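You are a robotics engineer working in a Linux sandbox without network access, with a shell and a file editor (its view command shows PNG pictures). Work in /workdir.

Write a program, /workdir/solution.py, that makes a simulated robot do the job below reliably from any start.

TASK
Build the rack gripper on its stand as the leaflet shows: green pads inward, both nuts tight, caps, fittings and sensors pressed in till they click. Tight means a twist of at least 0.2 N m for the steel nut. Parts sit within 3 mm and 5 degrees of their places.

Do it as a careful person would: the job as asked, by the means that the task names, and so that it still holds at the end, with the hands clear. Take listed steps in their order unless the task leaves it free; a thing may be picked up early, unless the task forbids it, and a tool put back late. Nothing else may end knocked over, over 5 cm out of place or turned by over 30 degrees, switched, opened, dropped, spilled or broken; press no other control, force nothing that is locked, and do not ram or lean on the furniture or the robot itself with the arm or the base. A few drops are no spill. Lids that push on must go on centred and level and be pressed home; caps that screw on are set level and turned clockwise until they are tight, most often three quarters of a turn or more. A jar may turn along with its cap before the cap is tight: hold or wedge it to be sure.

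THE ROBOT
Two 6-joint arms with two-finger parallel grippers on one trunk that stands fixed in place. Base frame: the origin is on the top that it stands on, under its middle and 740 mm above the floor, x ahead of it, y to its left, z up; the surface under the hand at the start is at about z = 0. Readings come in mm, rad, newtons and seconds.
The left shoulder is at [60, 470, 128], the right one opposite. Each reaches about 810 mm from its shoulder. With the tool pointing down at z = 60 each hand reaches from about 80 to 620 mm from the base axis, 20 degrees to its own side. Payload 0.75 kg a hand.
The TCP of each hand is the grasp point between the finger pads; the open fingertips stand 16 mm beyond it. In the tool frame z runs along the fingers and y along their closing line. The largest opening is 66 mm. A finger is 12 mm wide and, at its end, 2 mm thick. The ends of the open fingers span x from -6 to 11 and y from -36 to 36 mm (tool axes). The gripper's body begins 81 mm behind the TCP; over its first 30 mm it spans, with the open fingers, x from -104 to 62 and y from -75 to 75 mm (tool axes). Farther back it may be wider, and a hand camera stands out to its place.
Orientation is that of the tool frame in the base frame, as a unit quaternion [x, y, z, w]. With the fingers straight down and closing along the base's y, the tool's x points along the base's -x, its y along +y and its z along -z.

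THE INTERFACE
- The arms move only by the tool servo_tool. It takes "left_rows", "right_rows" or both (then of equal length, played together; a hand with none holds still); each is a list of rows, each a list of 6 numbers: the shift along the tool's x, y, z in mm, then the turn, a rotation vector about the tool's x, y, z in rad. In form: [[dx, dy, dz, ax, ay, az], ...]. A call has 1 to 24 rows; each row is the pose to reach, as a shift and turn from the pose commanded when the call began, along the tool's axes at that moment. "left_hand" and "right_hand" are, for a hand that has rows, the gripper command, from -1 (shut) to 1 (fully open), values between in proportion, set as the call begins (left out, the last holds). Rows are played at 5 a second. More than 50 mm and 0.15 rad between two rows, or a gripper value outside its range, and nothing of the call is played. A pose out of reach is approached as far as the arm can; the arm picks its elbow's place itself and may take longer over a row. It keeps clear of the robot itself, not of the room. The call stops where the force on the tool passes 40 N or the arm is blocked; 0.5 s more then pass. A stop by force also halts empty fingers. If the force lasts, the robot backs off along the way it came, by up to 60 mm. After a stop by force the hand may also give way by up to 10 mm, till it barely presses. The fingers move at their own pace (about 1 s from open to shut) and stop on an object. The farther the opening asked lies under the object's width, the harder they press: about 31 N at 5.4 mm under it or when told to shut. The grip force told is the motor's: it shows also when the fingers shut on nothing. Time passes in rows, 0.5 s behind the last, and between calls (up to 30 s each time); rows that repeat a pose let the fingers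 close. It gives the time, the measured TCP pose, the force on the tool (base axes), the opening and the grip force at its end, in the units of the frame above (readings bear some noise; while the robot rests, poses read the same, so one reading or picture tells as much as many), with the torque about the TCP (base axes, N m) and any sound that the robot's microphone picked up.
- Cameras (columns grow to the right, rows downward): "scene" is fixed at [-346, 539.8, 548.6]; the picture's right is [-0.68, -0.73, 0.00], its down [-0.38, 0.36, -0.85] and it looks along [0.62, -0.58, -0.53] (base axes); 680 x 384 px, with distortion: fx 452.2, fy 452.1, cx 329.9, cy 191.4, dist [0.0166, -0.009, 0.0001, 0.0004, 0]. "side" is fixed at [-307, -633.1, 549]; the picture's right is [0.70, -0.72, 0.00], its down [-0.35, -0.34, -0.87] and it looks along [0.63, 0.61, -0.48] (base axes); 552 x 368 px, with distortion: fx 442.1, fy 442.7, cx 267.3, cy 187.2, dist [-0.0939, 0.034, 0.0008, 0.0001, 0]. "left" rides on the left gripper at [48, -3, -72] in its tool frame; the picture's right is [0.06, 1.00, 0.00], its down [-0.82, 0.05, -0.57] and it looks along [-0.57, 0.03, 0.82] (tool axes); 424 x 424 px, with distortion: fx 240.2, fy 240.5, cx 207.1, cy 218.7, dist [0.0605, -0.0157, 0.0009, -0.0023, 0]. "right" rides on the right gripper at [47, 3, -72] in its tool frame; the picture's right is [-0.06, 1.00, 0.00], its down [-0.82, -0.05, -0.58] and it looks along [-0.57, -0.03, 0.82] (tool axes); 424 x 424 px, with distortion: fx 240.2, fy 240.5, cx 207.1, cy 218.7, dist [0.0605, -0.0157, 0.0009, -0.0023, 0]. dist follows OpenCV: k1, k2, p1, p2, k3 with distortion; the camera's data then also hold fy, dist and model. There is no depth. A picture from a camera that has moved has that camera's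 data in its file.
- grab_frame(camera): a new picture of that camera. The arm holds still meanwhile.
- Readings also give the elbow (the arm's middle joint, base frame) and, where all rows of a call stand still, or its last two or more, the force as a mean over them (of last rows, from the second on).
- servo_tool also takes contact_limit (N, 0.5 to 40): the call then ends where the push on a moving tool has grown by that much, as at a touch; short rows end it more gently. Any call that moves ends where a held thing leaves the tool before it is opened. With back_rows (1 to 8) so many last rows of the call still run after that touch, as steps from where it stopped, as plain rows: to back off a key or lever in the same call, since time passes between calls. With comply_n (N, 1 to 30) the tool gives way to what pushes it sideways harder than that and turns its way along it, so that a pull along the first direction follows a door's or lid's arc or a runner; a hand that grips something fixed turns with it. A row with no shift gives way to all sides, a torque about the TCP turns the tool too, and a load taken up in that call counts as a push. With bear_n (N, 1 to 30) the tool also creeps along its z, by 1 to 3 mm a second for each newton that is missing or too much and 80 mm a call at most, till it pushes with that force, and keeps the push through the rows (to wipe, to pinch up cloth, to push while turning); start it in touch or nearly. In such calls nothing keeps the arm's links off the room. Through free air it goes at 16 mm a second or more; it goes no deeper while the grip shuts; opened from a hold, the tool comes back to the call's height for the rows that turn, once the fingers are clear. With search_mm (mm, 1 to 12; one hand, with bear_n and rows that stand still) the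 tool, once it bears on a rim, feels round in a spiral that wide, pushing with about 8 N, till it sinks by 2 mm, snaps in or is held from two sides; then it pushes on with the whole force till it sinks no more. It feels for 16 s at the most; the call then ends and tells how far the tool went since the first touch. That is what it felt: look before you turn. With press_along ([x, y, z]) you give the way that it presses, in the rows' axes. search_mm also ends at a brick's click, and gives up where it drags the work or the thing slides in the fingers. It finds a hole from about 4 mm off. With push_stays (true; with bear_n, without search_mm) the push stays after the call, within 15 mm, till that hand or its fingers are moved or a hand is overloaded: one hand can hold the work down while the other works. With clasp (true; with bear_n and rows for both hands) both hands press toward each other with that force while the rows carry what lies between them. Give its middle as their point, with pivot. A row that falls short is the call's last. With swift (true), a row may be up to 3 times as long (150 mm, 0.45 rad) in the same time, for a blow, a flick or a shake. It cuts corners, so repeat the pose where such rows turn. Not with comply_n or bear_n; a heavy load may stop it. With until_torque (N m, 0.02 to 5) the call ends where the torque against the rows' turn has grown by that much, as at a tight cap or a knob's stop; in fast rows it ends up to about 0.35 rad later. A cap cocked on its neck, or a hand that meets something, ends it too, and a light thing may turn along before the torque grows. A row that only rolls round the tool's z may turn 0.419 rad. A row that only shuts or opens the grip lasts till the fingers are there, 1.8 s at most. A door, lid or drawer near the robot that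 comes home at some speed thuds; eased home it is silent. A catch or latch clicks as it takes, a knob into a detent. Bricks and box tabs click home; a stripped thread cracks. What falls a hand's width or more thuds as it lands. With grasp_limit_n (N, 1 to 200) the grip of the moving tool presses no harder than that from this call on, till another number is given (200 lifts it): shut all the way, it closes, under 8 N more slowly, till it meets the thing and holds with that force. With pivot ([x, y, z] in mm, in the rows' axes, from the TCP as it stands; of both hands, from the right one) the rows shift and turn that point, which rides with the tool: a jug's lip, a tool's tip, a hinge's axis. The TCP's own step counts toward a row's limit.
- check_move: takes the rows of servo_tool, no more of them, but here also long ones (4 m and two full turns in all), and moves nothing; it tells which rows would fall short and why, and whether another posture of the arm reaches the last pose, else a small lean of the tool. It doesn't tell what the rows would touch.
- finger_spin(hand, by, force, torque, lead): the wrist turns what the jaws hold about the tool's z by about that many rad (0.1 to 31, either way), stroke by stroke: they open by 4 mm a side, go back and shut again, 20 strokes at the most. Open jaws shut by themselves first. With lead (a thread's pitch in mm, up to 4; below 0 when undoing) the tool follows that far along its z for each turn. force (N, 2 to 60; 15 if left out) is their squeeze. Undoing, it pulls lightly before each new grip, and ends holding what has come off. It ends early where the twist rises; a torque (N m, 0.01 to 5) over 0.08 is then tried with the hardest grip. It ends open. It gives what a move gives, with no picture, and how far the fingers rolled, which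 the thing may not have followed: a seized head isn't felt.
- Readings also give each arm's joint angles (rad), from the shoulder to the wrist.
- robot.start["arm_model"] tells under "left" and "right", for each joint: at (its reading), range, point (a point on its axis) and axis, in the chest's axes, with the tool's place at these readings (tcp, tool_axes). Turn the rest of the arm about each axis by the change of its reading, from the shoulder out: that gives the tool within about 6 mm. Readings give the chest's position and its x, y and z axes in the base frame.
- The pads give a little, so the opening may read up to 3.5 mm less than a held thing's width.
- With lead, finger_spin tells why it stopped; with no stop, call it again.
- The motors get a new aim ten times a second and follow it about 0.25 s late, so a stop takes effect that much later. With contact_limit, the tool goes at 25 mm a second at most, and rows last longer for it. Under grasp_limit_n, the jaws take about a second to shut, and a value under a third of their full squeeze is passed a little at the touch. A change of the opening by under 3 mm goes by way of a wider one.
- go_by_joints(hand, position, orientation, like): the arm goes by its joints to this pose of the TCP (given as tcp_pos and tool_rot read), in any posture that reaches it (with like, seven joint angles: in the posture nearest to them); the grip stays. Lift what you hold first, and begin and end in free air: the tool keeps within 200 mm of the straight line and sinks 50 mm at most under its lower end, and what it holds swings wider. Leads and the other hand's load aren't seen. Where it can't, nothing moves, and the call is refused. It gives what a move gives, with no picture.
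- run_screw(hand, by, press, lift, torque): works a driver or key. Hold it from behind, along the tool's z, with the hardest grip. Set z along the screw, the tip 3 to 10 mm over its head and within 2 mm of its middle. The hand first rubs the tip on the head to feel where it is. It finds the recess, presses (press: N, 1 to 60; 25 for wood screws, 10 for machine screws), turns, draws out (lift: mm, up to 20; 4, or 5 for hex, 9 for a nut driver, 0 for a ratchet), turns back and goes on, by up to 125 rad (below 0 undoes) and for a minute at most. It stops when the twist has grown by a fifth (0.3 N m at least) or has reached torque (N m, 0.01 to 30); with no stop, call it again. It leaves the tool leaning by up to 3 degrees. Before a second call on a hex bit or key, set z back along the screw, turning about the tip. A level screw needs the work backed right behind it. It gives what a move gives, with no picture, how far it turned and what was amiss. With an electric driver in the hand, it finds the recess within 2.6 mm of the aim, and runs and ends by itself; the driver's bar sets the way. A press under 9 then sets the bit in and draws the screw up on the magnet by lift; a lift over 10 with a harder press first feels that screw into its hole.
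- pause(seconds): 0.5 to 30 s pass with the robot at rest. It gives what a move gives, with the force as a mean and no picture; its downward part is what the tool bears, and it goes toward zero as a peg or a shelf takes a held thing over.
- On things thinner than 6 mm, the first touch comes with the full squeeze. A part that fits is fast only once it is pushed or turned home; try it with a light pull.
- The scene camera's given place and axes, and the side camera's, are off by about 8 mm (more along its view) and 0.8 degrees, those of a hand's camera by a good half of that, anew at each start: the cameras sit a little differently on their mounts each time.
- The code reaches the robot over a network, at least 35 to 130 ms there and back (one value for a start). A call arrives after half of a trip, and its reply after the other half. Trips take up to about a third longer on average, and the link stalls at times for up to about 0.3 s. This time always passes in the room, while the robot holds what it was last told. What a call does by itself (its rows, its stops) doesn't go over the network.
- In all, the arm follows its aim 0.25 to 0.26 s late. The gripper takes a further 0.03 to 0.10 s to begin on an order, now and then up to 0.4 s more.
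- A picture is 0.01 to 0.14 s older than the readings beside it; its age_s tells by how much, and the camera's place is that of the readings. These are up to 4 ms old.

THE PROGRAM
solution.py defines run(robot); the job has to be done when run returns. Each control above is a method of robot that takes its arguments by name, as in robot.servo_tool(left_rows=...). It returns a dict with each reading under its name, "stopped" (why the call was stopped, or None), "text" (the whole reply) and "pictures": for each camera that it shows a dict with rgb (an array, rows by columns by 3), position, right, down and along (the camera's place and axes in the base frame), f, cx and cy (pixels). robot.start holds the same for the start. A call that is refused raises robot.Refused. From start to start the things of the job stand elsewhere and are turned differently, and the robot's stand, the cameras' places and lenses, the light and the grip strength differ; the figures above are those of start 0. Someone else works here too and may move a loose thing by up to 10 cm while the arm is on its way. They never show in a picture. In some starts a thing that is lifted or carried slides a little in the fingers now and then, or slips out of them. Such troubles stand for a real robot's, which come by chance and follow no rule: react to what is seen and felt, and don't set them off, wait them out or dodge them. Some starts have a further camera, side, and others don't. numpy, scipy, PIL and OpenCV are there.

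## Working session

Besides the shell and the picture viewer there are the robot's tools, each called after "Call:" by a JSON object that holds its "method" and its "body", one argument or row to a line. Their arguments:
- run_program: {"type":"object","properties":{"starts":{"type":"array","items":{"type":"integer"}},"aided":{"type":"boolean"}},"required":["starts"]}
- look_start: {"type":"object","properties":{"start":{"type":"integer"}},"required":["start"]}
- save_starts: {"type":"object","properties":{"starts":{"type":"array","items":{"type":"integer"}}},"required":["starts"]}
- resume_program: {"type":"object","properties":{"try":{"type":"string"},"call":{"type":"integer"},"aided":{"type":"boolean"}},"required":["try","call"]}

Start 0 reads:
time: 0.0
left_tcp_pos: [322.5, 146.9, 216.1]
left_tool_rot: [0.0, 1.0, 0.005, -0.003]
left_ft_force: [0.1, -0.6, -0.1]
left_ft_torque: [-0.03, 0.02, 0.04]
left_grip_width: 66.0
left_grasp_force: 0.0
left_joint angles: [0.888, 0.204, 0.0, 1.346, 0.0, 1.606, 0.887]
left_elbow: [135.1, 378.0, 410.0]
right_tcp_pos: [332.6, -122.4, 261.4]
right_tool_rot: [-0.001, 1.0, -0.005, -0.003]
right_ft_force: [-0.3, -0.5, 0.2]
right_ft_torque: [0.01, 0.02, 0.0]
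right_grip_width: 66.0
right_grasp_force: 0.1
right_joint angles: [0.906, 0.325, 0.0, 1.019, 0.0, 1.812, 0.904]
right_elbow: [154.1, -350.2, 392.9]
chest position: [-0.1, -0.1, 127.9]
chest axes: [[1.0, 0.0, 0.0], [0.0, 1.0, 0.0], [0.0, 0.0, 1.0]]
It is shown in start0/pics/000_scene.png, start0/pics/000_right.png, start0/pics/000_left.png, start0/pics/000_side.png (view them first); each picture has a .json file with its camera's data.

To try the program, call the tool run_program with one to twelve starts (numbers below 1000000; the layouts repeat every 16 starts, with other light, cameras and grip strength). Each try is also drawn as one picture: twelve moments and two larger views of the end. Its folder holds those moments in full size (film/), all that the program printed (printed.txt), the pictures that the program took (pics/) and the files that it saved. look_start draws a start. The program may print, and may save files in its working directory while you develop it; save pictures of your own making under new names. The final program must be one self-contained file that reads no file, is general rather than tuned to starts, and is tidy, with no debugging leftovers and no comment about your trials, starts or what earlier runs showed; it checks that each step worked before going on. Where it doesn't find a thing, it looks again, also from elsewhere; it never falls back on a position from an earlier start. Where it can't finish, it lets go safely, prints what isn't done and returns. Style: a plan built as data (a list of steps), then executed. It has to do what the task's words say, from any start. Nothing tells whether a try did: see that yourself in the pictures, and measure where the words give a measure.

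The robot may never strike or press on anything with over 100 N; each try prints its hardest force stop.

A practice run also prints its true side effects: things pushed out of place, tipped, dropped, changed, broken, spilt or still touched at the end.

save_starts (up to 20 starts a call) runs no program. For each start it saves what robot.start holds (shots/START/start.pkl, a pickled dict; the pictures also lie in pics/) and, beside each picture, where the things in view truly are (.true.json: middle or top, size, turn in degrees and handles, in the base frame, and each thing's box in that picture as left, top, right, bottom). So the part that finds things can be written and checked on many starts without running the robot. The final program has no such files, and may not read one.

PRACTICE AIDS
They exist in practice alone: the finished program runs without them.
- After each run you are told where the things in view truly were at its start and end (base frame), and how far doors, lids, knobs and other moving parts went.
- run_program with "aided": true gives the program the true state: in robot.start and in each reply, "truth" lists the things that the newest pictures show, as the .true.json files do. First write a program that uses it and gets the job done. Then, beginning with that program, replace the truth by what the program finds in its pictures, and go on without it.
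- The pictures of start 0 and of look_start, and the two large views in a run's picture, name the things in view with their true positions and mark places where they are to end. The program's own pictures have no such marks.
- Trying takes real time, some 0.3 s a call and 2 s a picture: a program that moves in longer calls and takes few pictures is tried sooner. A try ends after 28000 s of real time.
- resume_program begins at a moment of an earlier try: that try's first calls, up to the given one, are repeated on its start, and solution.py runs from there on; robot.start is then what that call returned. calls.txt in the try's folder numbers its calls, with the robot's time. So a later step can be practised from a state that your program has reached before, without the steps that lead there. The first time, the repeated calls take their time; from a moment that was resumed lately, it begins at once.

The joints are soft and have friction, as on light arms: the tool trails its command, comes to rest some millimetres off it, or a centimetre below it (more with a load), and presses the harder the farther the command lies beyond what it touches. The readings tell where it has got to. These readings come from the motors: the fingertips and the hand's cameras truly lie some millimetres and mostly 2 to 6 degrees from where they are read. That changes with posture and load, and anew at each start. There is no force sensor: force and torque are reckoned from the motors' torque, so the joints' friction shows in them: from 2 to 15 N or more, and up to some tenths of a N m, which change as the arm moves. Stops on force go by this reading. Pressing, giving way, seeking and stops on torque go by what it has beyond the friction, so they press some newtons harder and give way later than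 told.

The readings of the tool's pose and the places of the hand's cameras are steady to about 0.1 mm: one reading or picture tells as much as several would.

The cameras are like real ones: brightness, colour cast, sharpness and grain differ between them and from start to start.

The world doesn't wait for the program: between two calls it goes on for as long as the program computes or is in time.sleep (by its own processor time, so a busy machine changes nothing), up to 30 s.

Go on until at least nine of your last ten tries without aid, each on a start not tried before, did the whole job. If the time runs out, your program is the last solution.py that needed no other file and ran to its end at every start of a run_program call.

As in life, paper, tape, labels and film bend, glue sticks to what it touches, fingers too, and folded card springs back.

```bash
cd /workdir; ls -laR . | head -60; cat start0/pics/*.json; nproc; free -g; python3 -c "import cv2, scipy, numpy, sys; print(cv2.__version__, scipy.__version__, numpy.__version__, sys.version)"
```

```text
.:
total 16
drwxr-xr-x  4 agent agent 4096 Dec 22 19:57 .
drwxr-xr-x 22 root  root  4096 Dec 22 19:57 ..
drwxr-xr-x  2 agent agent 4096 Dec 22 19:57 pics
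drwxr-xr-x  3 agent agent 4096 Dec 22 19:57 start0

./pics:
total 8
drwxr-xr-x 2 agent agent 4096 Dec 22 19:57 .
drwxr-xr-x 4 agent agent 4096 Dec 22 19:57 ..

./start0:
total 12
drwxr-xr-x 3 agent agent 4096 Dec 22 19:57 .
drwxr-xr-x 4 agent agent 4096 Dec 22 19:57 ..
drwxr-xr-x 2 agent agent 4096 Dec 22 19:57 pics

./start0/pics:
total 1204
drwxr-xr-x 2 agent agent   4096 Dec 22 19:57 .
drwxr-xr-x 3 agent agent   4096 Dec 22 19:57 ..
-rw-r--r-- 1 agent agent    273 Jan  1  1970 000_left.json
-rw-r--r-- 1 agent agent 254394 Jan  1  1970 000_left.png
-rw-r--r-- 1 agent agent    274 Jan  1  1970 000_right.json
-rw-r--r-- 1 agent agent 273758 Jan  1  1970 000_right.png
-rw-r--r-- 1 agent agent    272 Jan  1  1970 000_scene.json
-rw-r--r-- 1 agent agent 368133 Jan  1  1970 000_scene.png
-rw-r--r-- 1 agent agent    272 Jan  1  1970 000_side.json
-rw-r--r-- 1 agent agent 306481 Jan  1  1970 000_side.png
{"position": [276.2, 141.7, 288.2], "right": [-0.0571, 0.9983, 0.0099], "down": [0.8206, 0.0413, 0.5699], "along": [0.5686, 0.0407, -0.8216], "f": 240.2, "cx": 207.1, "cy": 218.7, "fy": 240.5, "dist": [0.0605, -0.0157, 0.0009, -0.0023, 0], "model": "radial", "age_s": 0.05}{"position": [285.4, -117.8, 334.0], "right": [0.0602, 0.9981, -0.0117], "down": [0.8199, -0.0427, 0.5709], "along": [0.5693, -0.044, -0.821], "f": 240.2, "cx": 207.1, "cy": 218.7, "fy": 240.5, "dist": [0.0605, -0.0157, 0.0009, -0.0023, 0], "model": "radial", "age_s": 0.02}{"position": [-346.0, 539.8, 548.6], "right": [-0.681, -0.7323, 0.0], "down": [-0.3845, 0.3576, -0.851], "along": [0.6232, -0.5795, -0.5251], "f": 452.2, "cx": 329.9, "cy": 191.4, "fy": 452.1, "dist": [0.0166, -0.009, 0.0001, 0.0004, 0], "model": "radial", "age_s": 0.038}{"position": [-307.0, -633.1, 549.0], "right": [0.699, -0.7151, 0.0],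 "down": [-0.3464, -0.3386, -0.8749], "along": [0.6256, 0.6115, -0.4844], "f": 442.1, "cx": 267.3, "cy": 187.2, "fy": 442.7, "dist": [-0.0939, 0.034, 0.0008, 0.0001, 0], "model": "radial", "age_s": 0.04}2
               total        used        free      shared  buff/cache   available
Mem:               3           0           3           0           0           3
Swap:              0           0           0
4.12.0 1.16.1 2.3.5 3.13.15 (main, Aug  5 2026, 12:25:43) [GCC 15.3.0]
```

View /workdir/start0/pics/000_scene.png

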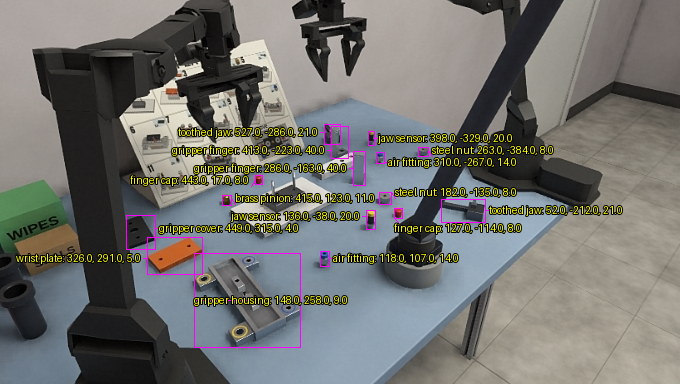

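View /workdir/start0/pics/000_right.png

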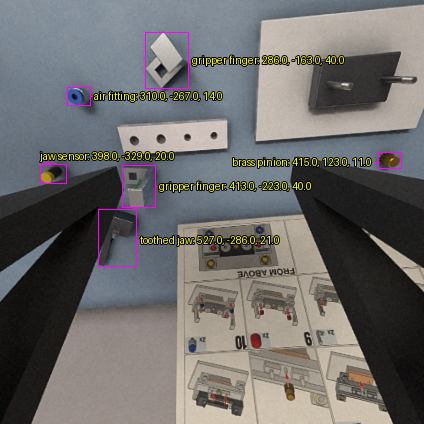

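View /workdir/start0/pics/000_left.png

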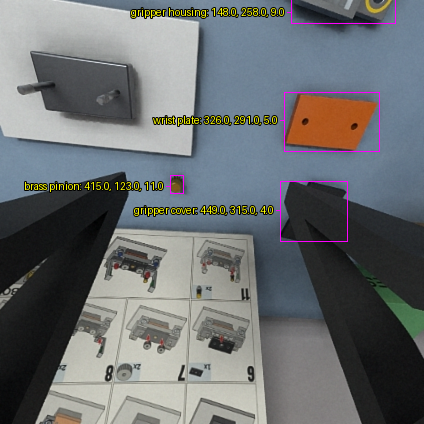

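View /workdir/start0/pics/000_side.png

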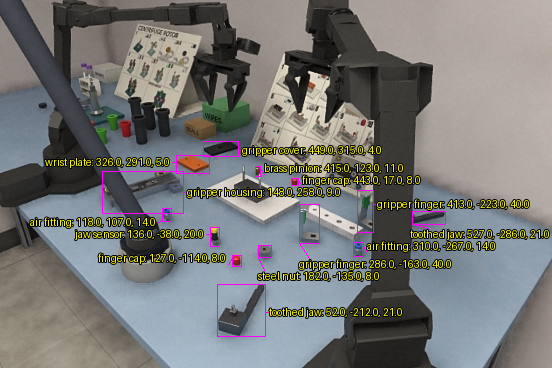

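Call:
{"method": "save_starts", "body": {
  "starts": [0,1,2,3,4,5,6,7,8,9,10,11,12,13,14,15]
}}

```text
shots/0: start.pkl, pics/000_scene.true.json, pics/000_right.true.json, pics/000_left.true.json, pics/000_side.true.json
shots/1: start.pkl, pics/000_scene.true.json, pics/000_right.true.json, pics/000_left.true.json, pics/000_side.true.json
shots/2: start.pkl, pics/000_scene.true.json, pics/000_right.true.json, pics/000_left.true.json, pics/000_side.true.json
shots/3: start.pkl, pics/000_scene.true.json, pics/000_right.true.json, pics/000_left.true.json, pics/000_side.true.json
shots/4: start.pkl, pics/000_scene.true.json, pics/000_right.true.json, pics/000_left.true.json, pics/000_side.true.json
shots/5: start.pkl, pics/000_scene.true.json, pics/000_right.true.json, pics/000_left.true.json, pics/000_side.true.json
shots/6: start.pkl, pics/000_scene.true.json, pics/000_right.true.json, pics/000_left.true.json, pics/000_side.true.json
shots/7: start.pkl, pics/000_scene.true.json, pics/000_right.true.json, pics/000_left.true.json, pics/000_side.true.json
shots/8: start.pkl, pics/000_scene.true.json, pics/000_right.true.json, pics/000_left.true.json, pics/000_side.true.json
shots/9: start.pkl, pics/000_scene.true.json, pics/000_right.true.json, pics/000_left.true.json, pics/000_side.true.json
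shots/10: start.pkl, pics/000_scene.true.json, pics/000_right.true.json, pics/000_left.true.json, pics/000_side.true.json
shots/11: start.pkl, pics/000_scene.true.json, pics/000_right.true.json, pics/000_left.true.json, pics/000_side.true.json
shots/12: start.pkl, pics/000_scene.true.json, pics/000_right.true.json, pics/000_left.true.json, pics/000_side.true.json
shots/13: start.pkl, pics/000_scene.true.json, pics/000_right.true.json, pics/000_left.true.json, pics/000_side.true.json
shots/14: start.pkl, pics/000_scene.true.json, pics/000_right.true.json, pics/000_left.true.json, pics/000_side.true.json
shots/15: start.pkl, pics/000_scene.true.json, pics/000_right.true.json, pics/000_left.true.json, pics/000_side.true.json
```

Call:
{"method": "look_start", "body": {
  "start": 1
}}

```text
time: 0.0
left_tcp_pos: [344.9, 82.5, 215.1]
left_tool_rot: [0.001, 1.0, 0.006, -0.005]
left_ft_force: [0.7, -0.6, 0.5]
left_ft_torque: [-0.01, 0.02, 0.02]
left_grip_width: 65.9
left_grasp_force: 0.1
left_joint angles: [0.937, 0.463, 0.0, 0.958, 0.0, 1.735, 0.935]
left_elbow: [171.1, 319.2, 369.7]
right_tcp_pos: [313.5, -164.7, 240.3]
right_tool_rot: [0.0, 1.0, -0.004, -0.003]
right_ft_force: [-0.3, -0.7, -0.4]
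right_ft_torque: [0.04, -0.05, -0.01]
right_grip_width: 65.9
right_grasp_force: 0.1
right_joint angles: [0.878, 0.136, 0.0, 1.358, 0.0, 1.656, 0.878]
right_elbow: [124.1, -393.0, 417.1]
chest position: [0.0, -0.1, 128.1]
chest axes: [[1.0, 0.0, 0.0], [0.0, 1.0, 0.0], [0.0, 0.0, 1.0]]
pictures: runs/002_start1/pics/000_scene.png, runs/002_start1/pics/000_right.png, runs/002_start1/pics/000_left.png, runs/002_start1/pics/000_side.png
```

```bash
cd /workdir; ls -R shots/0 runs; cat shots/0/pics/000_scene.true.json; echo; python3 -c "
import pickle
s=pickle.load(open('shots/0/start.pkl','rb'))
for k,v in s.items():
    if k=='pictures':
        for c,p in v.items(): print(c,{a:(b if a!='rgb' else b.shape) for a,b in p.items()})
    else: print(k,repr(v))
"
```

```text
runs:
002_start1

runs/002_start1:
pics

runs/002_start1/pics:
000_left.json
000_left.png
000_right.json
000_right.png
000_scene.json
000_scene.png
000_side.json
000_side.png

shots/0:
pics
start.pkl

shots/0/pics:
000_left.json
000_left.png
000_left.true.json
000_right.json
000_right.png
000_right.true.json
000_scene.json
000_scene.png
000_scene.true.json
000_side.json
000_side.png
000_side.true.json
{"time_s": 0.0, "things": [{"name": "wrist plate", "centre": [326.0, 291.0, 5.0], "size": [84.0, 50.0, 10.0], "yaw": 90.0, "tilt": 0, "foot_top_z": [0.0, 10.0], "box": [147, 237, 202, 274]}, {"name": "gripper housing", "centre": [148.0, 258.0, 9.0], "size": [180.0, 110.0, 18.0], "yaw": -8.0, "tilt": 0, "foot_top_z": [0.0, 18.0], "box": [194, 253, 300, 347]}, {"name": "brass pinion", "centre": [415.0, 123.0, 11.0], "size": [14.0, 14.0, 21.0], "yaw": 45.0, "tilt": 0, "foot_top_z": [0.0, 21.0], "box": [222, 195, 231, 205]}, {"name": "gripper cover", "centre": [449.0, 315.0, 4.0], "size": [92.0, 52.0, 8.0], "yaw":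 -9.0, "tilt": 0, "foot_top_z": [0.0, 8.0], "box": [126, 215, 155, 249]}, {"name": "toothed jaw", "centre": [52.0, -212.0, 21.0], "size": [117.0, 37.0, 41.0], "yaw": -155.0, "tilt": 0, "foot_top_z": [0.0, 41.0], "box": [441, 199, 485, 222]}, {"name": "gripper finger", "centre": [413.0, -223.0, 40.0], "size": [41.0, 24.0, 79.0], "yaw": 84.0, "tilt": 0, "foot_top_z": [0.0, 79.0], "box": [331, 126, 348, 158]}, {"name": "toothed jaw", "centre": [527.0, -286.0, 21.0], "size": [117.0, 37.0, 41.0], "yaw": 154.0, "tilt": 0, "foot_top_z": [0.0, 41.0], "box": [324, 124, 340, 144]}, {"name": "gripper finger", "centre": [286.0, -163.0, 40.0], "size": [41.0, 24.0, 79.0], "yaw": 125.0, "tilt": 0, "foot_top_z": [0.0, 79.0], "box": [353, 151, 365, 185]}, {"name": "steel nut", "centre": [263.0, -384.0, 8.0], "size": [27.0, 27.0, 16.0], "yaw": -147.0, "tilt": 0, "foot_top_z": [0.0, 16.0], "box": [418, 147, 428, 156]}, {"name": "finger cap", "centre": [443.0, 17.0, 8.0], "size": [16.0, 16.0, 16.0], "yaw": -137.0, "tilt": 0, "foot_top_z": [0.0, 16.0], "box": [255, 175, 262, 184]}, {"name": "air fitting", "centre": [118.0, 107.0, 14.0], "size": [17.0, 17.0, 28.0], "yaw": 63.0, "tilt": 0, "foot_top_z": [0.0, 28.0], "box": [320, 251, 329, 266]}, {"name": "jaw sensor", "centre": [136.0, -38.0, 20.0], "size": [17.0, 17.0, 40.0], "yaw": 119.0, "tilt": 0, "foot_top_z": [0.0, 40.0], "box": [366, 210, 375, 229]}, {"name": "steel nut", "centre": [182.0, -135.0, 8.0], "size": [27.0, 27.0, 16.0], "yaw": -54.0, "tilt": 0, "foot_top_z": [0.0, 16.0], "box": [379, 192, 391, 204]}, {"name": "finger cap", "centre": [127.0, -114.0, 8.0], "size": [16.0, 16.0, 16.0], "yaw": -100.0, "tilt": 0, "foot_top_z": [0.0, 16.0], "box": [394, 208, 402, 218]}, {"name": "air fitting", "centre": [310.0, -267.0, 14.0], "size":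 [17.0, 17.0, 28.0], "yaw": -112.0, "tilt": 0, "foot_top_z": [0.0, 28.0], "box": [376, 152, 384, 163]}, {"name": "jaw sensor", "centre": [398.0, -329.0, 20.0], "size": [17.0, 17.0, 40.0], "yaw": -81.0, "tilt": 0, "foot_top_z": [0.0, 40.0], "box": [368, 131, 374, 145]}]}
stopped None
text 'time: 0.0\nleft_tcp_pos: [322.5, 146.9, 216.1]\nleft_tool_rot: [0.0, 1.0, 0.005, -0.003]\nleft_ft_force: [0.1, -0.6, -0.1]\nleft_ft_torque: [-0.03, 0.02, 0.04]\nleft_grip_width: 66.0\nleft_grasp_force: 0.0\nleft_joint angles: [0.888, 0.204, 0.0, 1.346, 0.0, 1.606, 0.887]\nleft_elbow: [135.1, 378.0, 410.0]\nright_tcp_pos: [332.6, -122.4, 261.4]\nright_tool_rot: [-0.001, 1.0, -0.005, -0.003]\nright_ft_force: [-0.3, -0.5, 0.2]\nright_ft_torque: [0.01, 0.02, 0.0]\nright_grip_width: 66.0\nright_grasp_force: 0.1\nright_joint angles: [0.906, 0.325, 0.0, 1.019, 0.0, 1.812, 0.904]\nright_elbow: [154.1, -350.2, 392.9]\nchest position: [-0.1, -0.1, 127.9]\nchest axes: [[1.0, 0.0, 0.0], [0.0, 1.0, 0.0], [0.0, 0.0, 1.0]]'
time 0.0
left_tcp_pos [322.5, 146.9, 216.1]
left_tool_rot [0.0, 1.0, 0.005, -0.003]
left_ft_force [0.1, -0.6, -0.1]
left_ft_torque [-0.03, 0.02, 0.04]
left_grip_width 66.0
left_grasp_force 0.0
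left_joint angles [0.888, 0.204, 0.0, 1.346, 0.0, 1.606, 0.887]
left_elbow [135.1, 378.0, 410.0]
right_tcp_pos [332.6, -122.4, 261.4]
right_tool_rot [-0.001, 1.0, -0.005, -0.003]
right_ft_force [-0.3, -0.5, 0.2]
right_ft_torque [0.01, 0.02, 0.0]
right_grip_width 66.0
right_grasp_force 0.1
right_joint angles [0.906, 0.325, 0.0, 1.019, 0.0, 1.812, 0.904]
right_elbow [154.1, -350.2, 392.9]
chest position [-0.1, -0.1, 127.9]
chest axes [[1.0, 0.0, 0.0], [0.0, 1.0, 0.0], [0.0, 0.0, 1.0]]
scene {'position': array([-346. ,  539.8,  548.6]), 'right': array([-0.681 , -0.7323,  0.    ]), 'down': array([-0.3845,  0.3576, -0.851 ]), 'along': array([ 0.6232, -0.5795, -0.5251]), 'f': 452.2, 'cx': 329.9, 'cy': 191.4, 'fy': 452.1, 'dist': array([ 0.0166, -0.009 ,  0.0001,  0.0004,  0.    ]), 'model': 'radial', 'age_s': 0.038, 'rgb': (384, 680, 3)}
right {'position': array([ 285.4, -117.8,  334. ]), 'right': array([ 0.0602,  0.9981, -0.0117]), 'down': array([ 0.8199, -0.0427,  0.5709]), 'along': array([ 0.5693, -0.044 , -0.821 ]), 'f': 240.2, 'cx': 207.1, 'cy': 218.7, 'fy': 240.5, 'dist': array([ 0.0605, -0.0157,  0.0009, -0.0023,  0.    ]), 'model': 'radial', 'age_s': 0.02, 'rgb': (424, 424, 3)}
left {'position': array([276.2, 141.7, 288.2]), 'right': array([-0.0571,  0.9983,  0.0099]), 'down': array([0.8206, 0.0413, 0.5699]), 'along': array([ 0.5686,  0.0407, -0.8216]), 'f': 240.2, 'cx': 207.1, 'cy': 218.7, 'fy': 240.5, 'dist': array([ 0.0605, -0.0157,  0.0009, -0.0023,  0.    ]), 'model': 'radial', 'age_s': 0.05, 'rgb': (424, 424, 3)}
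side {'position': array([-307. , -633.1,  549. ]), 'right': array([ 0.699 , -0.7151,  0.    ]), 'down': array([-0.3464, -0.3386, -0.8749]), 'along': array([ 0.6256,  0.6115, -0.4844]), 'f': 442.1, 'cx': 267.3, 'cy': 187.2, 'fy': 442.7, 'dist': array([-0.0939,  0.034 ,  0.0008,  0.0001,  0.    ]), 'model': 'radial', 'age_s': 0.04, 'rgb': (368, 552, 3)}
arm_model {'left': {'at': [0.88855, 0.20385, 0.0, 1.34635, -0.00017, 1.60518, 0.88698], 'range': [[-3.05433, 3.05433], [-1.81514, 1.22173], [0.0, 0.0], [0.03491, 3.10669], [-3.05433, 3.05433], [-1.8326, 2.19911], [-3.05433, 3.05433]], 'point': [[60.0, 470.0, -48.0], [60.0, 470.0, 0.0], [60.0, 470.0, 0.0], [135.1, 377.6, 281.8], [261.1, 222.4, 285.9], [324.2, 144.8, 288.0], [323.3, 145.9, 183.2]], 'axis': [[0.0, 0.0, -1.0], [0.7762, 0.6305, 0.0], [0.0, 0.0, 0.0], [0.7762, 0.6305, 0.0], [-0.6304, 0.776, -0.0206], [0.7762, 0.6305, 0.0003], [0.0085, -0.0108, 0.9999]], 'slides': [False, False, False, False, False, False, False], 'tcp': [322.6, 146.9, 88.2], 'tool_axes': [[-1.0, 0.0007, 0.0077], [0.0008, 0.9999, 0.0108], [-0.0077, 0.0108, -0.9999]]}, 'right': {'at': [0.90652, 0.32393, 0.0, 1.01892, -0.0007, 1.81148, 0.90408], 'range': [[-3.05433, 3.05433], [-1.81514, 1.22173], [0.0, 0.0], [0.03491, 3.10669], [-3.05433, 3.05433], [-1.8326, 2.19911], [-3.05433, 3.05433]], 'point': [[60.0, -470.0, -48.0], [60.0, -470.0, 0.0], [60.0, -470.0, 0.0], [153.7, -350.4, 265.5], [273.8, -197.0, 310.7], [333.8, -120.3, 333.3], [333.1, -121.4, 228.6]], 'axis': [[0.0, 0.0, 1.0], [-0.7873, 0.6165, 0.0], [0.0, 0.0, 0.0], [-0.7873, 0.6165, 0.0], [0.6006, 0.767, 0.226], [-0.7872, 0.6166, -0.0006], [-0.0074, -0.0104, -0.9999]], 'slides': [False, False, False, False, False, False, False], 'tcp': [332.4, -122.4, 133.6], 'tool_axes': [[-1.0, -0.0015, 0.0066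], [-0.0015, 0.9999, -0.0104], [-0.0066, -0.0104, -0.9999]]}}
```

View /workdir/runs/002_start1/pics/000_scene.png

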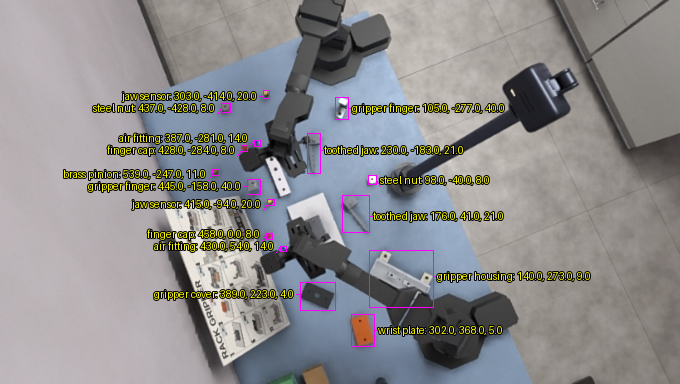

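```bash
cd /workdir; mkdir -p v; cat > v/mont.py <<'E'
import pickle, numpy as np, cv2, json
ims=[]
for i in range(16):
    s=pickle.load(open(f'shots/{i}/start.pkl','rb'))
    print(i, s['left_tcp_pos'], s['right_tcp_pos'], s['chest position'], s['arm_model']['left']['point'][1],s['arm_model']['right']['point'][1])
    for c,p in s['pictures'].items():
        print('   ',c,p['rgb'].shape,p['position'],p['along'],p['f'],p['cx'],p['cy'],p.get('dist'))
    im=s['pictures']['scene']['rgb']
    ims.append(cv2.resize(im,(680,384)))
for k in range(4):
    m=np.vstack([np.hstack(ims[4*k:4*k+2]),np.hstack(ims[4*k+2:4*k+4])])
    cv2.imwrite(f'v/scenes{k}.png',m[:,:,::-1])
E
python3 v/mont.py
```

```text
0 [322.5, 146.9, 216.1] [332.6, -122.4, 261.4] [-0.1, -0.1, 127.9] [60.0, 470.0, 0.0] [60.0, -470.0, 0.0]
    scene (384, 680, 3) [-346.   539.8  548.6] [ 0.6232 -0.5795 -0.5251] 452.2 329.9 191.4 [ 0.0166 -0.009   0.0001  0.0004  0.    ]
    right (424, 424, 3) [ 285.4 -117.8  334. ] [ 0.5693 -0.044  -0.821 ] 240.2 207.1 218.7 [ 0.0605 -0.0157  0.0009 -0.0023  0.    ]
    left (424, 424, 3) [276.2 141.7 288.2] [ 0.5686  0.0407 -0.8216] 240.2 207.1 218.7 [ 0.0605 -0.0157  0.0009 -0.0023  0.    ]
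    side (368, 552, 3) [-307.  -633.1  549. ] [ 0.6256  0.6115 -0.4844] 442.1 267.3 187.2 [-0.0939  0.034   0.0008  0.0001  0.    ]
1 [344.9, 82.5, 215.1] [313.5, -164.7, 240.3] [0.0, -0.1, 128.1] [60.0, 470.0, 0.0] [60.0, -470.0, 0.0]
    scene (384, 680, 3) [ 300.2  106.4 1460.4] [-0.0408 -0.1    -0.9942] 472.6 329.9 191.4 [ 0.0166 -0.009   0.0001  0.0004  0.    ]
    right (424, 424, 3) [ 266.2 -160.2  312.4] [ 0.5686 -0.0407 -0.8216] 240.2 207.1 218.7 [ 0.0605 -0.0157  0.0009 -0.0023  0.    ]
    left (424, 424, 3) [298.8  77.5 287. ] [ 0.5669  0.0444 -0.8226] 240.2 207.1 218.7 [ 0.0605 -0.0157  0.0009 -0.0023  0.    ]
    side (368, 552, 3) [ -216.1 -1160.7   464.5] [ 0.418   0.8653 -0.2767] 466.0 267.3 187.2 [-0.0939  0.034   0.0008  0.0001  0.    ]
2 [284.5, 58.3, 264.4] [358.9, -271.5, 270.6] [-0.0, -0.1, 128.0] [60.0, 470.0, 0.0] [60.0, -470.0, 0.0]
    scene (384, 680, 3) [-403.8  759.2 1032.5] [ 0.4751 -0.5746 -0.6664] 524.6 329.9 191.4 [ 0.0166 -0.009   0.0001  0.0004  0.    ]
    right (424, 424, 3) [ 311.  -268.2  342.6] [ 0.5696 -0.0379 -0.8211] 240.2 207.1 218.7 [ 0.0605 -0.0157  0.0009 -0.0023  0.    ]
    left (424, 424, 3) [238.4  55.1 336. ] [ 0.5691  0.0461 -0.821 ] 240.2 207.1 218.7 [ 0.0605 -0.0157  0.0009 -0.0023  0.    ]
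    side (368, 552, 3) [ 346.2 -859.2  557.3] [ 0.014   0.8458 -0.5333] 374.3 267.3 187.2 [-0.0939  0.034   0.0008  0.0001  0.    ]
3 [333.2, 121.5, 250.6] [360.9, -211.4, 217.4] [-0.1, -0.1, 128.0] [60.0, 470.0, 0.0] [60.0, -470.0, 0.0]
    scene (384, 680, 3) [  94.   242.5 1040.3] [ 0.2495 -0.2743 -0.9287] 431.7 329.9 191.4 [ 0.0166 -0.009   0.0001  0.0004  0.    ]
    right (424, 424, 3) [ 314.4 -207.3  289.5] [ 0.5682 -0.0379 -0.822 ] 240.2 207.1 218.7 [ 0.0605 -0.0157  0.0009 -0.0023  0.    ]
    left (424, 424, 3) [286.6 116.6 322.7] [ 0.5693  0.0422 -0.8211] 240.2 207.1 218.7 [ 0.0605 -0.0157  0.0009 -0.0023  0.    ]
    side (368, 552, 3) [492.7 812.3 455.3] [-0.2317 -0.8557 -0.4626] 416.8 267.3 187.2 [-0.0939  0.034   0.0008  0.0001  0.    ]
4 [289.2, 18.3, 215.5] [387.0, -254.5, 217.1] [-0.1, 0.1, 127.8] [60.0, 470.0, 0.0] [60.0, -470.0, 0.0]
    scene (384, 680, 3) [-143.6  -62.8 1037.7] [ 0.3664 -0.0457 -0.9293] 510.3 329.9 191.4 [ 0.0166 -0.009   0.0001  0.0004  0.    ]
    right (424, 424, 3) [ 339.4 -250.1  289.5] [ 0.568  -0.0403 -0.8221] 240.2 207.1 218.7 [ 0.0605 -0.0157  0.0009 -0.0023  0.    ]
    left (424, 424, 3) [243.5  14.3 287.6] [ 0.5692  0.0426 -0.8211] 240.2 207.1 218.7 [ 0.0605 -0.0157  0.0009 -0.0023  0.    ]
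    side (368, 552, 3) [ 470.  -902.7  426.1] [-0.3314  0.8641 -0.3788] 424.4 267.3 187.2 [-0.0939  0.034   0.0008  0.0001  0.    ]
5 [341.5, 94.9, 253.3] [307.7, -175.7, 275.4] [-0.1, -0.1, 128.1] [60.0, 470.0, 0.0] [60.0, -470.0, 0.0]
    scene (384, 680, 3) [ 487.8   62.  1084.2] [-0.2289 -0.0854 -0.9697] 451.4 329.9 191.4 [ 0.0166 -0.009   0.0001  0.0004  0.    ]
    right (424, 424, 3) [ 260.6 -173.3  347.5] [ 0.5699 -0.0418 -0.8207] 240.2 207.1 218.7 [ 0.0605 -0.0157  0.0009 -0.0023  0.    ]
    left (424, 424, 3) [294.   92.7 325.2] [ 0.5678  0.0427 -0.822 ] 240.2 207.1 218.7 [ 0.0605 -0.0157  0.0009 -0.0023  0.    ]
    side (368, 552, 3) [-295.6 1034.8  628.3] [ 0.4507 -0.8061 -0.3835] 466.0 267.3 187.2 [-0.0939  0.034   0.0008  0.0001  0.    ]
6 [336.4, 111.6, 215.9] [369.1, -197.3, 216.9] [0.1, 0.0, 128.1] [60.0, 470.0, 0.0] [60.0, -470.0, 0.0]
    scene (384, 680, 3) [-89.9   9.9 641.4] [ 0.482   0.0684 -0.8735] 283.6 329.9 191.4 [ 0.0166 -0.009   0.0001  0.0004  0.    ]
    right (424, 424, 3) [ 321.7 -194.9  289.4] [ 0.5681 -0.0393 -0.822 ] 240.2 207.1 218.7 [ 0.0605 -0.0157  0.0009 -0.0023  0.    ]
    left (424, 424, 3) [289.3 109.6 287.9] [ 0.568   0.0438 -0.8219] 240.2 207.1 218.7 [ 0.0605 -0.0157  0.0009 -0.0023  0.    ]
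    side (368, 552, 3) [ 332.2 -908.   398.8] [-0.1304  0.9416 -0.3105] 425.4 267.3 187.2 [-0.0939  0.034   0.0008  0.0001  0.    ]
7 [344.6, 81.7, 216.0] [325.1, -264.0, 293.3] [-0.1, -0.1, 127.9] [60.0, 470.0, 0.0] [60.0, -470.0, 0.0]
    scene (384, 680, 3) [ 482.3  193.6 1048.3] [-0.0892 -0.2169 -0.9721] 425.1 329.9 191.4 [ 0.0166 -0.009   0.0001  0.0004  0.    ]
    right (424, 424, 3) [ 279.  -260.5  365.6] [ 0.5678 -0.04   -0.8222] 240.2 207.1 218.7 [ 0.0605 -0.0157  0.0009 -0.0023  0.    ]
    left (424, 424, 3) [296.1  77.1 287.9] [ 0.5705  0.0433 -0.8201] 240.2 207.1 218.7 [ 0.0605 -0.0157  0.0009 -0.0023  0.    ]
    side (368, 552, 3) [-101.8 -765.9  415.7] [ 0.5387  0.753  -0.378 ] 466.0 267.3 187.2 [-0.0939  0.034   0.0008  0.0001  0.    ]
8 [350.8, 51.0, 215.6] [308.6, -173.9, 268.3] [-0.1, 0.2, 128.3] [60.0, 470.0, 0.0] [60.0, -470.0, 0.0]
    scene (384, 680, 3) [ 430.3 -304.7 1462.2] [-0.1176  0.1151 -0.9864] 466.2 329.9 191.4 [ 0.0166 -0.009   0.0001  0.0004  0.    ]
    right (424, 424, 3) [ 261.9 -170.   340.6] [ 0.5687 -0.0406 -0.8216] 240.2 207.1 218.7 [ 0.0605 -0.0157  0.0009 -0.0023  0.    ]
    left (424, 424, 3) [302.7  46.5 287.3] [ 0.5668  0.0413 -0.8229] 240.2 207.1 218.7 [ 0.0605 -0.0157  0.0009 -0.0023  0.    ]
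    side (368, 552, 3) [ -361.2 -1096.7   662.6] [ 0.5657  0.7192 -0.4034] 466.0 267.3 187.2 [-0.0939  0.034   0.0008  0.0001  0.    ]
9 [351.3, 45.0, 215.1] [371.2, -313.8, 252.3] [-0.1, -0.1, 128.0] [60.0, 470.0, 0.0] [60.0, -470.0, 0.0]
    scene (384, 680, 3) [  29.2   16.2 1090.1] [ 0.2086 -0.0493 -0.9767] 504.6 329.9 191.4 [ 0.0166 -0.009   0.0001  0.0004  0.    ]
    right (424, 424, 3) [ 323.5 -311.   324.5] [ 0.5673 -0.038  -0.8226] 240.2 207.1 218.7 [ 0.0605 -0.0157  0.0009 -0.0023  0.    ]
    left (424, 424, 3) [305.   42.6 286.9] [ 0.5678  0.0445 -0.822 ] 240.2 207.1 218.7 [ 0.0605 -0.0157  0.0009 -0.0023  0.    ]
    side (368, 552, 3) [ 347.9 -907.4  353.6] [-0.2413  0.9293 -0.2797] 438.9 267.3 187.2 [-0.0939  0.034   0.0008  0.0001  0.    ]
10 [335.2, 114.2, 216.1] [362.1, -209.2, 217.3] [-0.2, -0.0, 127.9] [60.0, 470.0, 0.0] [60.0, -470.0, 0.0]
    scene (384, 680, 3) [-231.9  502.6  908.7] [ 0.3168 -0.4957 -0.8086] 483.1 329.9 191.4 [ 0.0166 -0.009   0.0001  0.0004  0.    ]
    right (424, 424, 3) [ 314.4 -205.5  290. ] [ 0.5674 -0.0384 -0.8226] 240.2 207.1 218.7 [ 0.0605 -0.0157  0.0009 -0.0023  0.    ]
    left (424, 424, 3) [290.  109.9 288. ] [ 0.5674  0.0409 -0.8224] 240.2 207.1 218.7 [ 0.0605 -0.0157  0.0009 -0.0023  0.    ]
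    side (368, 552, 3) [-258.2 -823.1  480.2] [ 0.484   0.7893 -0.3779] 456.7 267.3 187.2 [-0.0939  0.034   0.0008  0.0001  0.    ]
11 [368.8, 198.1, 216.8] [347.2, -69.4, 215.1] [0.1, -0.1, 128.0] [60.0, 470.0, 0.0] [60.0, -470.0, 0.0]
    scene (384, 680, 3) [ 573.9 -964.1 1022.9] [-0.1995  0.6695 -0.7155] 513.4 329.9 191.4 [ 0.0166 -0.009   0.0001  0.0004  0.    ]
    right (424, 424, 3) [301.1 -65.4 287.4] [ 0.5666 -0.0433 -0.8228] 240.2 207.1 218.7 [ 0.0605 -0.0157  0.0009 -0.0023  0.    ]
    left (424, 424, 3) [320.6 194.2 288.6] [ 0.5668  0.0412 -0.8228] 240.2 207.1 218.7 [ 0.0605 -0.0157  0.0009 -0.0023  0.    ]
    side (368, 552, 3) [-310.4  601.   535.8] [ 0.6433 -0.5946 -0.4824] 446.1 267.3 187.2 [-0.0939  0.034   0.0008  0.0001  0.    ]
12 [346.0, 77.2, 214.9] [304.2, -182.2, 244.4] [0.0, -0.0, 128.1] [60.0, 470.0, 0.0] [60.0, -470.0, 0.0]
    scene (384, 680, 3) [ 2.0000e-01 -1.0290e+02  1.0485e+03] [ 0.2747  0.0845 -0.9578] 456.2 329.9 191.4 [ 0.0166 -0.009   0.0001  0.0004  0.    ]
    right (424, 424, 3) [ 257.2 -179.8  316.5] [ 0.567  -0.0406 -0.8227] 240.2 207.1 218.7 [ 0.0605 -0.0157  0.0009 -0.0023  0.    ]
    left (424, 424, 3) [297.9  74.4 286.8] [ 0.5666  0.0428 -0.823 ] 240.2 207.1 218.7 [ 0.0605 -0.0157  0.0009 -0.0023  0.    ]
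    side (368, 552, 3) [ 572.2 -898.5  463.4] [-0.315   0.8584 -0.4049] 440.7 267.3 187.2 [-0.0939  0.034   0.0008  0.0001  0.    ]
13 [352.5, 39.6, 214.7] [290.5, -202.9, 312.6] [0.1, 0.1, 128.0] [60.0, 470.0, 0.0] [60.0, -470.0, 0.0]
    scene (384, 680, 3) [ -41.8 -219.3 1422.3] [ 0.2136  0.128  -0.9685] 524.6 329.9 191.4 [ 0.0166 -0.009   0.0001  0.0004  0.    ]
    right (424, 424, 3) [ 244.  -199.2  384.7] [ 0.5685 -0.0407 -0.8217] 240.2 207.1 218.7 [ 0.0605 -0.0157  0.0009 -0.0023  0.    ]
    left (424, 424, 3) [304.6  34.8 286.6] [ 0.566   0.0449 -0.8232] 240.2 207.1 218.7 [ 0.0605 -0.0157  0.0009 -0.0023  0.    ]
    side (368, 552, 3) [ -192.8 -1165.7   663.3] [ 0.4044  0.798  -0.4468] 466.0 267.3 187.2 [-0.0939  0.034   0.0008  0.0001  0.    ]
14 [340.8, 96.7, 215.9] [359.9, -212.9, 217.2] [-0.2, -0.1, 128.0] [60.0, 470.0, 0.0] [60.0, -470.0, 0.0]
    scene (384, 680, 3) [ -64.    96.1 1031.4] [ 0.3427 -0.0236 -0.9391] 524.6 329.9 191.4 [ 0.0166 -0.009   0.0001  0.0004  0.    ]
    right (424, 424, 3) [ 312.9 -210.5  289.6] [ 0.5679 -0.0373 -0.8222] 240.2 207.1 218.7 [ 0.0605 -0.0157  0.0009 -0.0023  0.    ]
    left (424, 424, 3) [293.6  94.9 288. ] [ 0.5675  0.042  -0.8222] 240.2 207.1 218.7 [ 0.0605 -0.0157  0.0009 -0.0023  0.    ]
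    side (368, 552, 3) [454.5 873.8 506. ] [-0.2466 -0.8244 -0.5095] 407.3 267.3 187.2 [-0.0939  0.034   0.0008  0.0001  0.    ]
15 [352.8, 34.1, 214.1] [374.2, -255.9, 218.1] [0.1, 0.0, 128.0] [60.0, 470.0, 0.0] [60.0, -470.0, 0.0]
    scene (384, 680, 3) [ -83.5  -59.4 1111.3] [ 0.3389  0.0461 -0.9397] 523.5 329.9 191.4 [ 0.0166 -0.009   0.0001  0.0004  0.    ]
    right (424, 424, 3) [ 326.4 -253.   290.3] [ 0.5692 -0.038  -0.8213] 240.2 207.1 218.7 [ 0.0605 -0.0157  0.0009 -0.0023  0.    ]
    left (424, 424, 3) [307.3  31.2 286.2] [ 0.5674  0.0457 -0.8222] 240.2 207.1 218.7 [ 0.0605 -0.0157  0.0009 -0.0023  0.    ]
    side (368, 552, 3) [544.2 909.6 329.3] [-0.2271 -0.9495 -0.2165] 466.0 267.3 187.2 [-0.0939  0.034   0.0008  0.0001  0.    ]
```

View /workdir/v/scenes0.png

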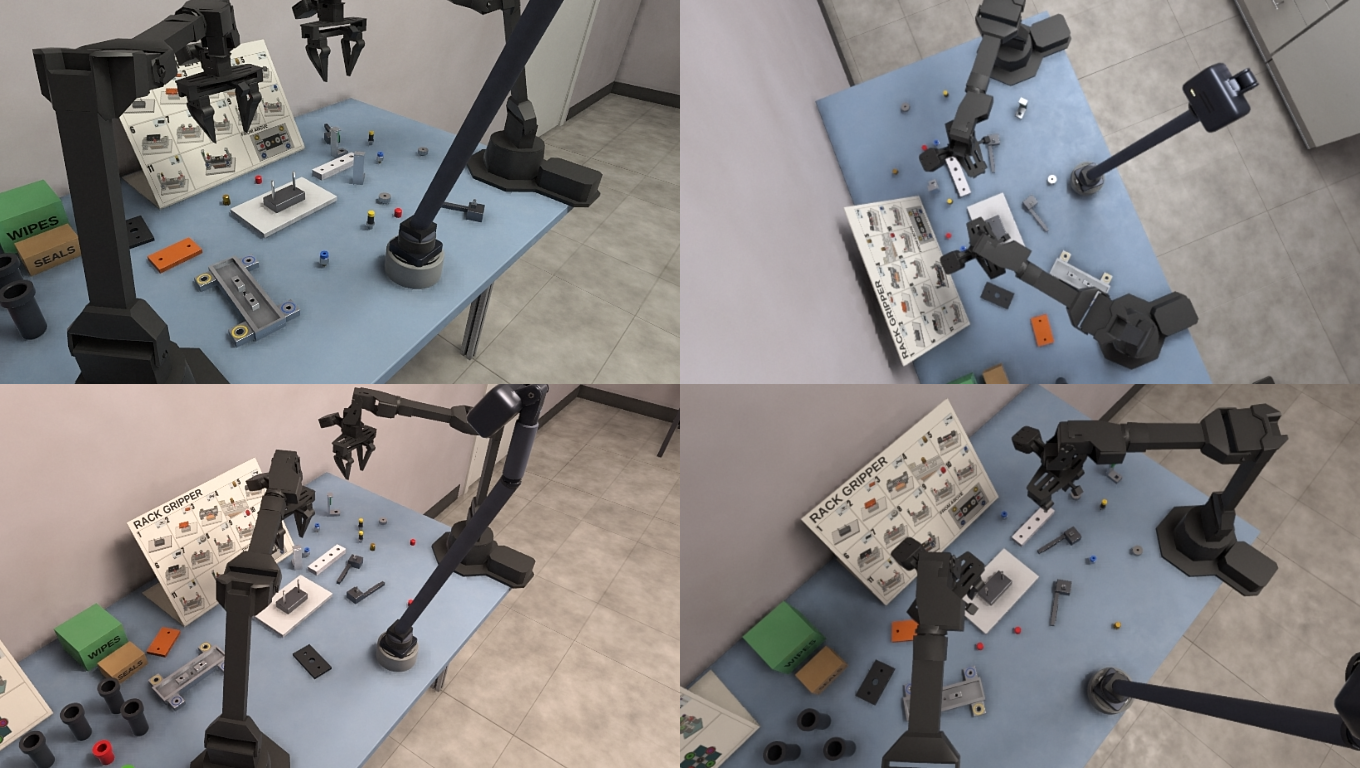

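View /workdir/v/scenes1.png

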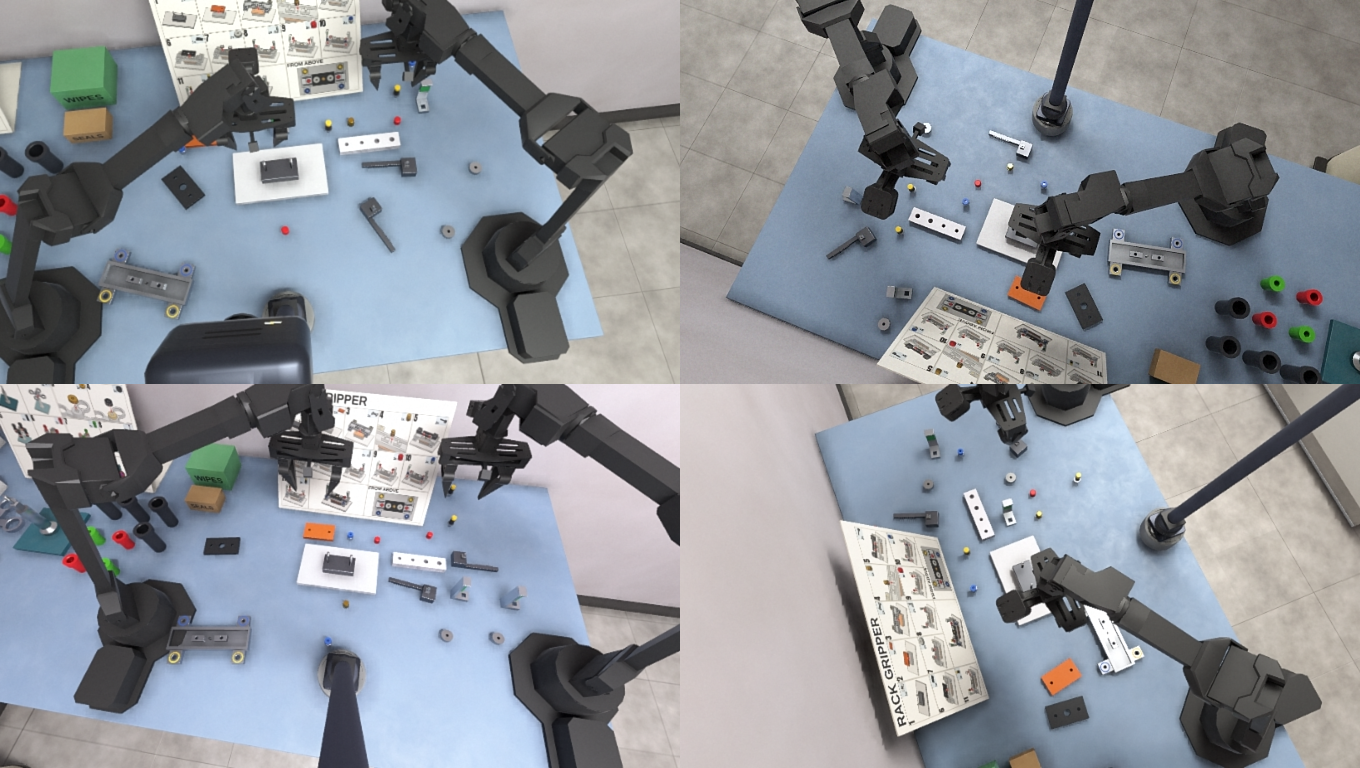

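```bash
cd /workdir; cat > v/tab.py <<'E'
import json,glob
for i in range(16):
    th={}
    for f in glob.glob(f'shots/{i}/pics/*.true.json'):
        for t in json.load(open(f))['things']:
            th[(t['name'],tuple(t['centre']))]=t
    print(i,len(th))
    print('   '+'; '.join(f"{k[0].split()[-1]} {int(k[1][0])},{int(k[1][1])},{int(t['yaw'])}"+(f" T{t['tilt']}" if t['tilt'] else '') for k,t in sorted(th.items())))
    keys=set()
    for t in th.values(): keys|=set(t)
print(keys)
E
python3 v/tab.py
```

```text
0 16
   fitting 118,107,63; fitting 310,-267,-112; pinion 415,123,45; cap 127,-114,-100; cap 443,17,-137; cover 449,315,-9; finger 286,-163,125; finger 413,-223,84; housing 148,258,-8; sensor 136,-38,119; sensor 398,-329,-81; nut 182,-135,-54; nut 263,-384,-147; jaw 52,-212,-155; jaw 527,-286,154; plate 326,291,90
1 16
   fitting 387,-281,0; fitting 430,54,41; pinion 539,-247,172; cap 428,-284,-141; cap 458,0,82; cover 389,223,-45; finger 105,-277,-139; finger 445,-158,89; housing 140,273,130; sensor 303,-414,-31; sensor 415,-94,58; nut 98,-40,60; nut 437,-428,15; jaw 176,41,-73; jaw 230,-183,-104; plate 302,368,-97
2 16
   fitting 426,-146,148; fitting 483,-258,-172; pinion 294,-299,29; cap 71,-173,54; cap 214,-402,59; cover 147,150,168; finger 421,-94,146; finger 504,-366,45; housing 339,365,-94; sensor 344,-305,145; sensor 384,-357,-100; nut 347,-429,-141; nut 619,-238,83; jaw 198,-138,82; jaw 280,-170,-74; plate 474,345,-64
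3 16
   fitting 230,-236,152; fitting 487,-181,-8; pinion 80,-139,50; cap 254,31,-148; cap 296,121,-91; cover 422,343,-73; finger 344,-486,-3; finger 455,-349,-163; housing 273,263,56; sensor 307,-381,99; sensor 508,6,27; nut 160,-336,-165; nut 384,-362,124; jaw 218,-92,-58; jaw 324,-217,-105; plate 452,205,47
4 16
   fitting 395,199,-30; fitting 553,-346,-30; pinion 421,-182,99; cap 184,-9,-97; cap 413,-288,-3; cover 311,202,-146; finger 425,-19,93; finger 449,-354,1; housing 108,278,70; sensor 411,-129,-173; sensor 481,-297,-114; nut 137,-348,136; nut 273,-437,45; jaw 170,-214,27; jaw 296,-249,-94; plate 431,164,-92
5 16
   fitting 181,43,-50; fitting 290,-120,-34; pinion 165,-51,-13; cap 234,-111,95; cap 256,-316,-123; cover 420,228,-134; finger 377,-386,94; finger 542,-176,-73; housing 259,330,-78; sensor 306,-255,-12; sensor 411,-240,-11; nut 146,-288,109; nut 620,-187,-159; jaw 110,-76,90; jaw 488,-334,147; plate 438,96,-94
6 16
   fitting 67,39,-126; fitting 363,22,-160; pinion 166,9,96; cap 368,-53,-115; cap 406,-195,123; cover 289,364,-80; finger 229,-387,89; finger 234,-267,86; housing 37,307,98; sensor 453,-253,19; sensor 568,-257,83; nut 123,-229,98; nut 134,-344,87; jaw 231,-146,-99; jaw 336,-311,90; plate 374,110,91
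7 16
   fitting 396,-393,176; fitting 495,-36,-79; pinion 270,-156,-77; cap 261,-218,-9; cap 676,-279,55; cover 398,318,174; finger 343,-179,-94; finger 458,-431,-101; housing 233,186,91; sensor 139,-208,87; sensor 477,-129,71; nut 299,-278,-49; nut 506,-342,-73; jaw 263,-391,111; jaw 570,-263,159; plate 378,239,-170
8 16
   fitting 116,-213,-28; fitting 477,61,61; pinion 337,-251,167; cap 516,66,-155; cap 672,-326,-60; cover 490,299,-9; finger 168,-112,-169; finger 511,-489,167; housing 169,254,-35; sensor 529,-300,-93; sensor 605,-319,46; nut 168,-330,-57; nut 267,-233,8; jaw 180,27,90; jaw 395,-456,39; plate 405,176,-119
9 16
   fitting 412,86,175; fitting 436,-103,157; pinion 311,-101,108; cap 200,-282,-26; cap 276,186,94; cover 392,368,92; finger 190,-84,113; finger 407,-360,71; housing 122,249,-46; sensor 365,-291,-11; sensor 428,-203,23; nut 162,-380,-152; nut 267,-116,50; jaw 107,-221,38; jaw 233,-372,104; plate 359,252,-77
10 16
   fitting 98,-140,-3; fitting 414,-199,6; pinion 481,-213,26; cap 366,10,95; cap 459,-310,133; cover 272,391,148; finger 135,-203,-102; finger 233,-150,9; housing 35,160,152; sensor 314,-275,144; sensor 358,110,-69; nut 43,-281,-1; nut 456,-264,-43; jaw -13,-99,169; jaw 320,-416,-172; plate 230,243,137
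11 16
   fitting 118,-239,-129; fitting 430,-79,-107; pinion 174,-52,23; cap 201,165,14; cap 285,-145,-60; cover 419,343,44; finger 421,-15,21; finger 431,127,0; housing 200,293,-171; sensor 271,-221,-153; sensor 408,-327,172; nut 207,-327,125; nut 214,2,-96; jaw 492,-382,-44; jaw 592,-264,158; plate 430,229,-133
12 16
   fitting 353,-211,136; fitting 456,102,123; pinion 601,-342,166; cap 248,-76,-138; cap 310,-154,155; cover 446,160,5; finger 277,-341,91; finger 483,-320,-87; housing 152,208,126; sensor 278,-117,70; sensor 481,-16,-148; nut 307,-413,156; nut 512,-152,72; jaw 78,-286,47; jaw 210,-219,49; plate 345,173,-81
13 16
   fitting 264,-108,112; fitting 478,-17,103; pinion 302,-321,-62; cap 405,-432,106; cap 422,-311,22; cover 475,-30,-82; finger 488,-334,-136; finger 520,-262,151; housing 280,212,144; sensor 177,-150,17; sensor 518,-440,161; nut 133,-308,-53; nut 220,-304,-78; jaw 286,-230,75; jaw 313,-464,156; plate 353,353,177
14 16
   fitting 273,-151,-158; fitting 338,-390,-179; pinion 113,-58,169; cap 402,-55,54; cap 527,-249,-176; cover 365,421,134; finger 367,-297,48; finger 430,-177,68; housing 156,287,33; sensor 408,-363,22; sensor 483,-204,155; nut 46,-330,-7; nut 444,-261,-10; jaw 44,-120,-81; jaw 256,-240,-38; plate 415,220,23
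15 16
   fitting 87,-334,139; fitting 536,-301,2; pinion 174,-260,-48; cap 470,-103,66; cap 594,-352,109; cover 399,156,-161; finger 452,-340,29; finger 617,-394,178; housing 165,300,-171; sensor 258,-334,-16; sensor 307,149,-155; nut 236,-176,-86; nut 396,-406,-2; jaw 49,-125,76; jaw 340,-197,-97; plate 123,31,79
{'centre', 'size', 'tilt', 'box', 'name', 'foot_top_z', 'yaw'}
```

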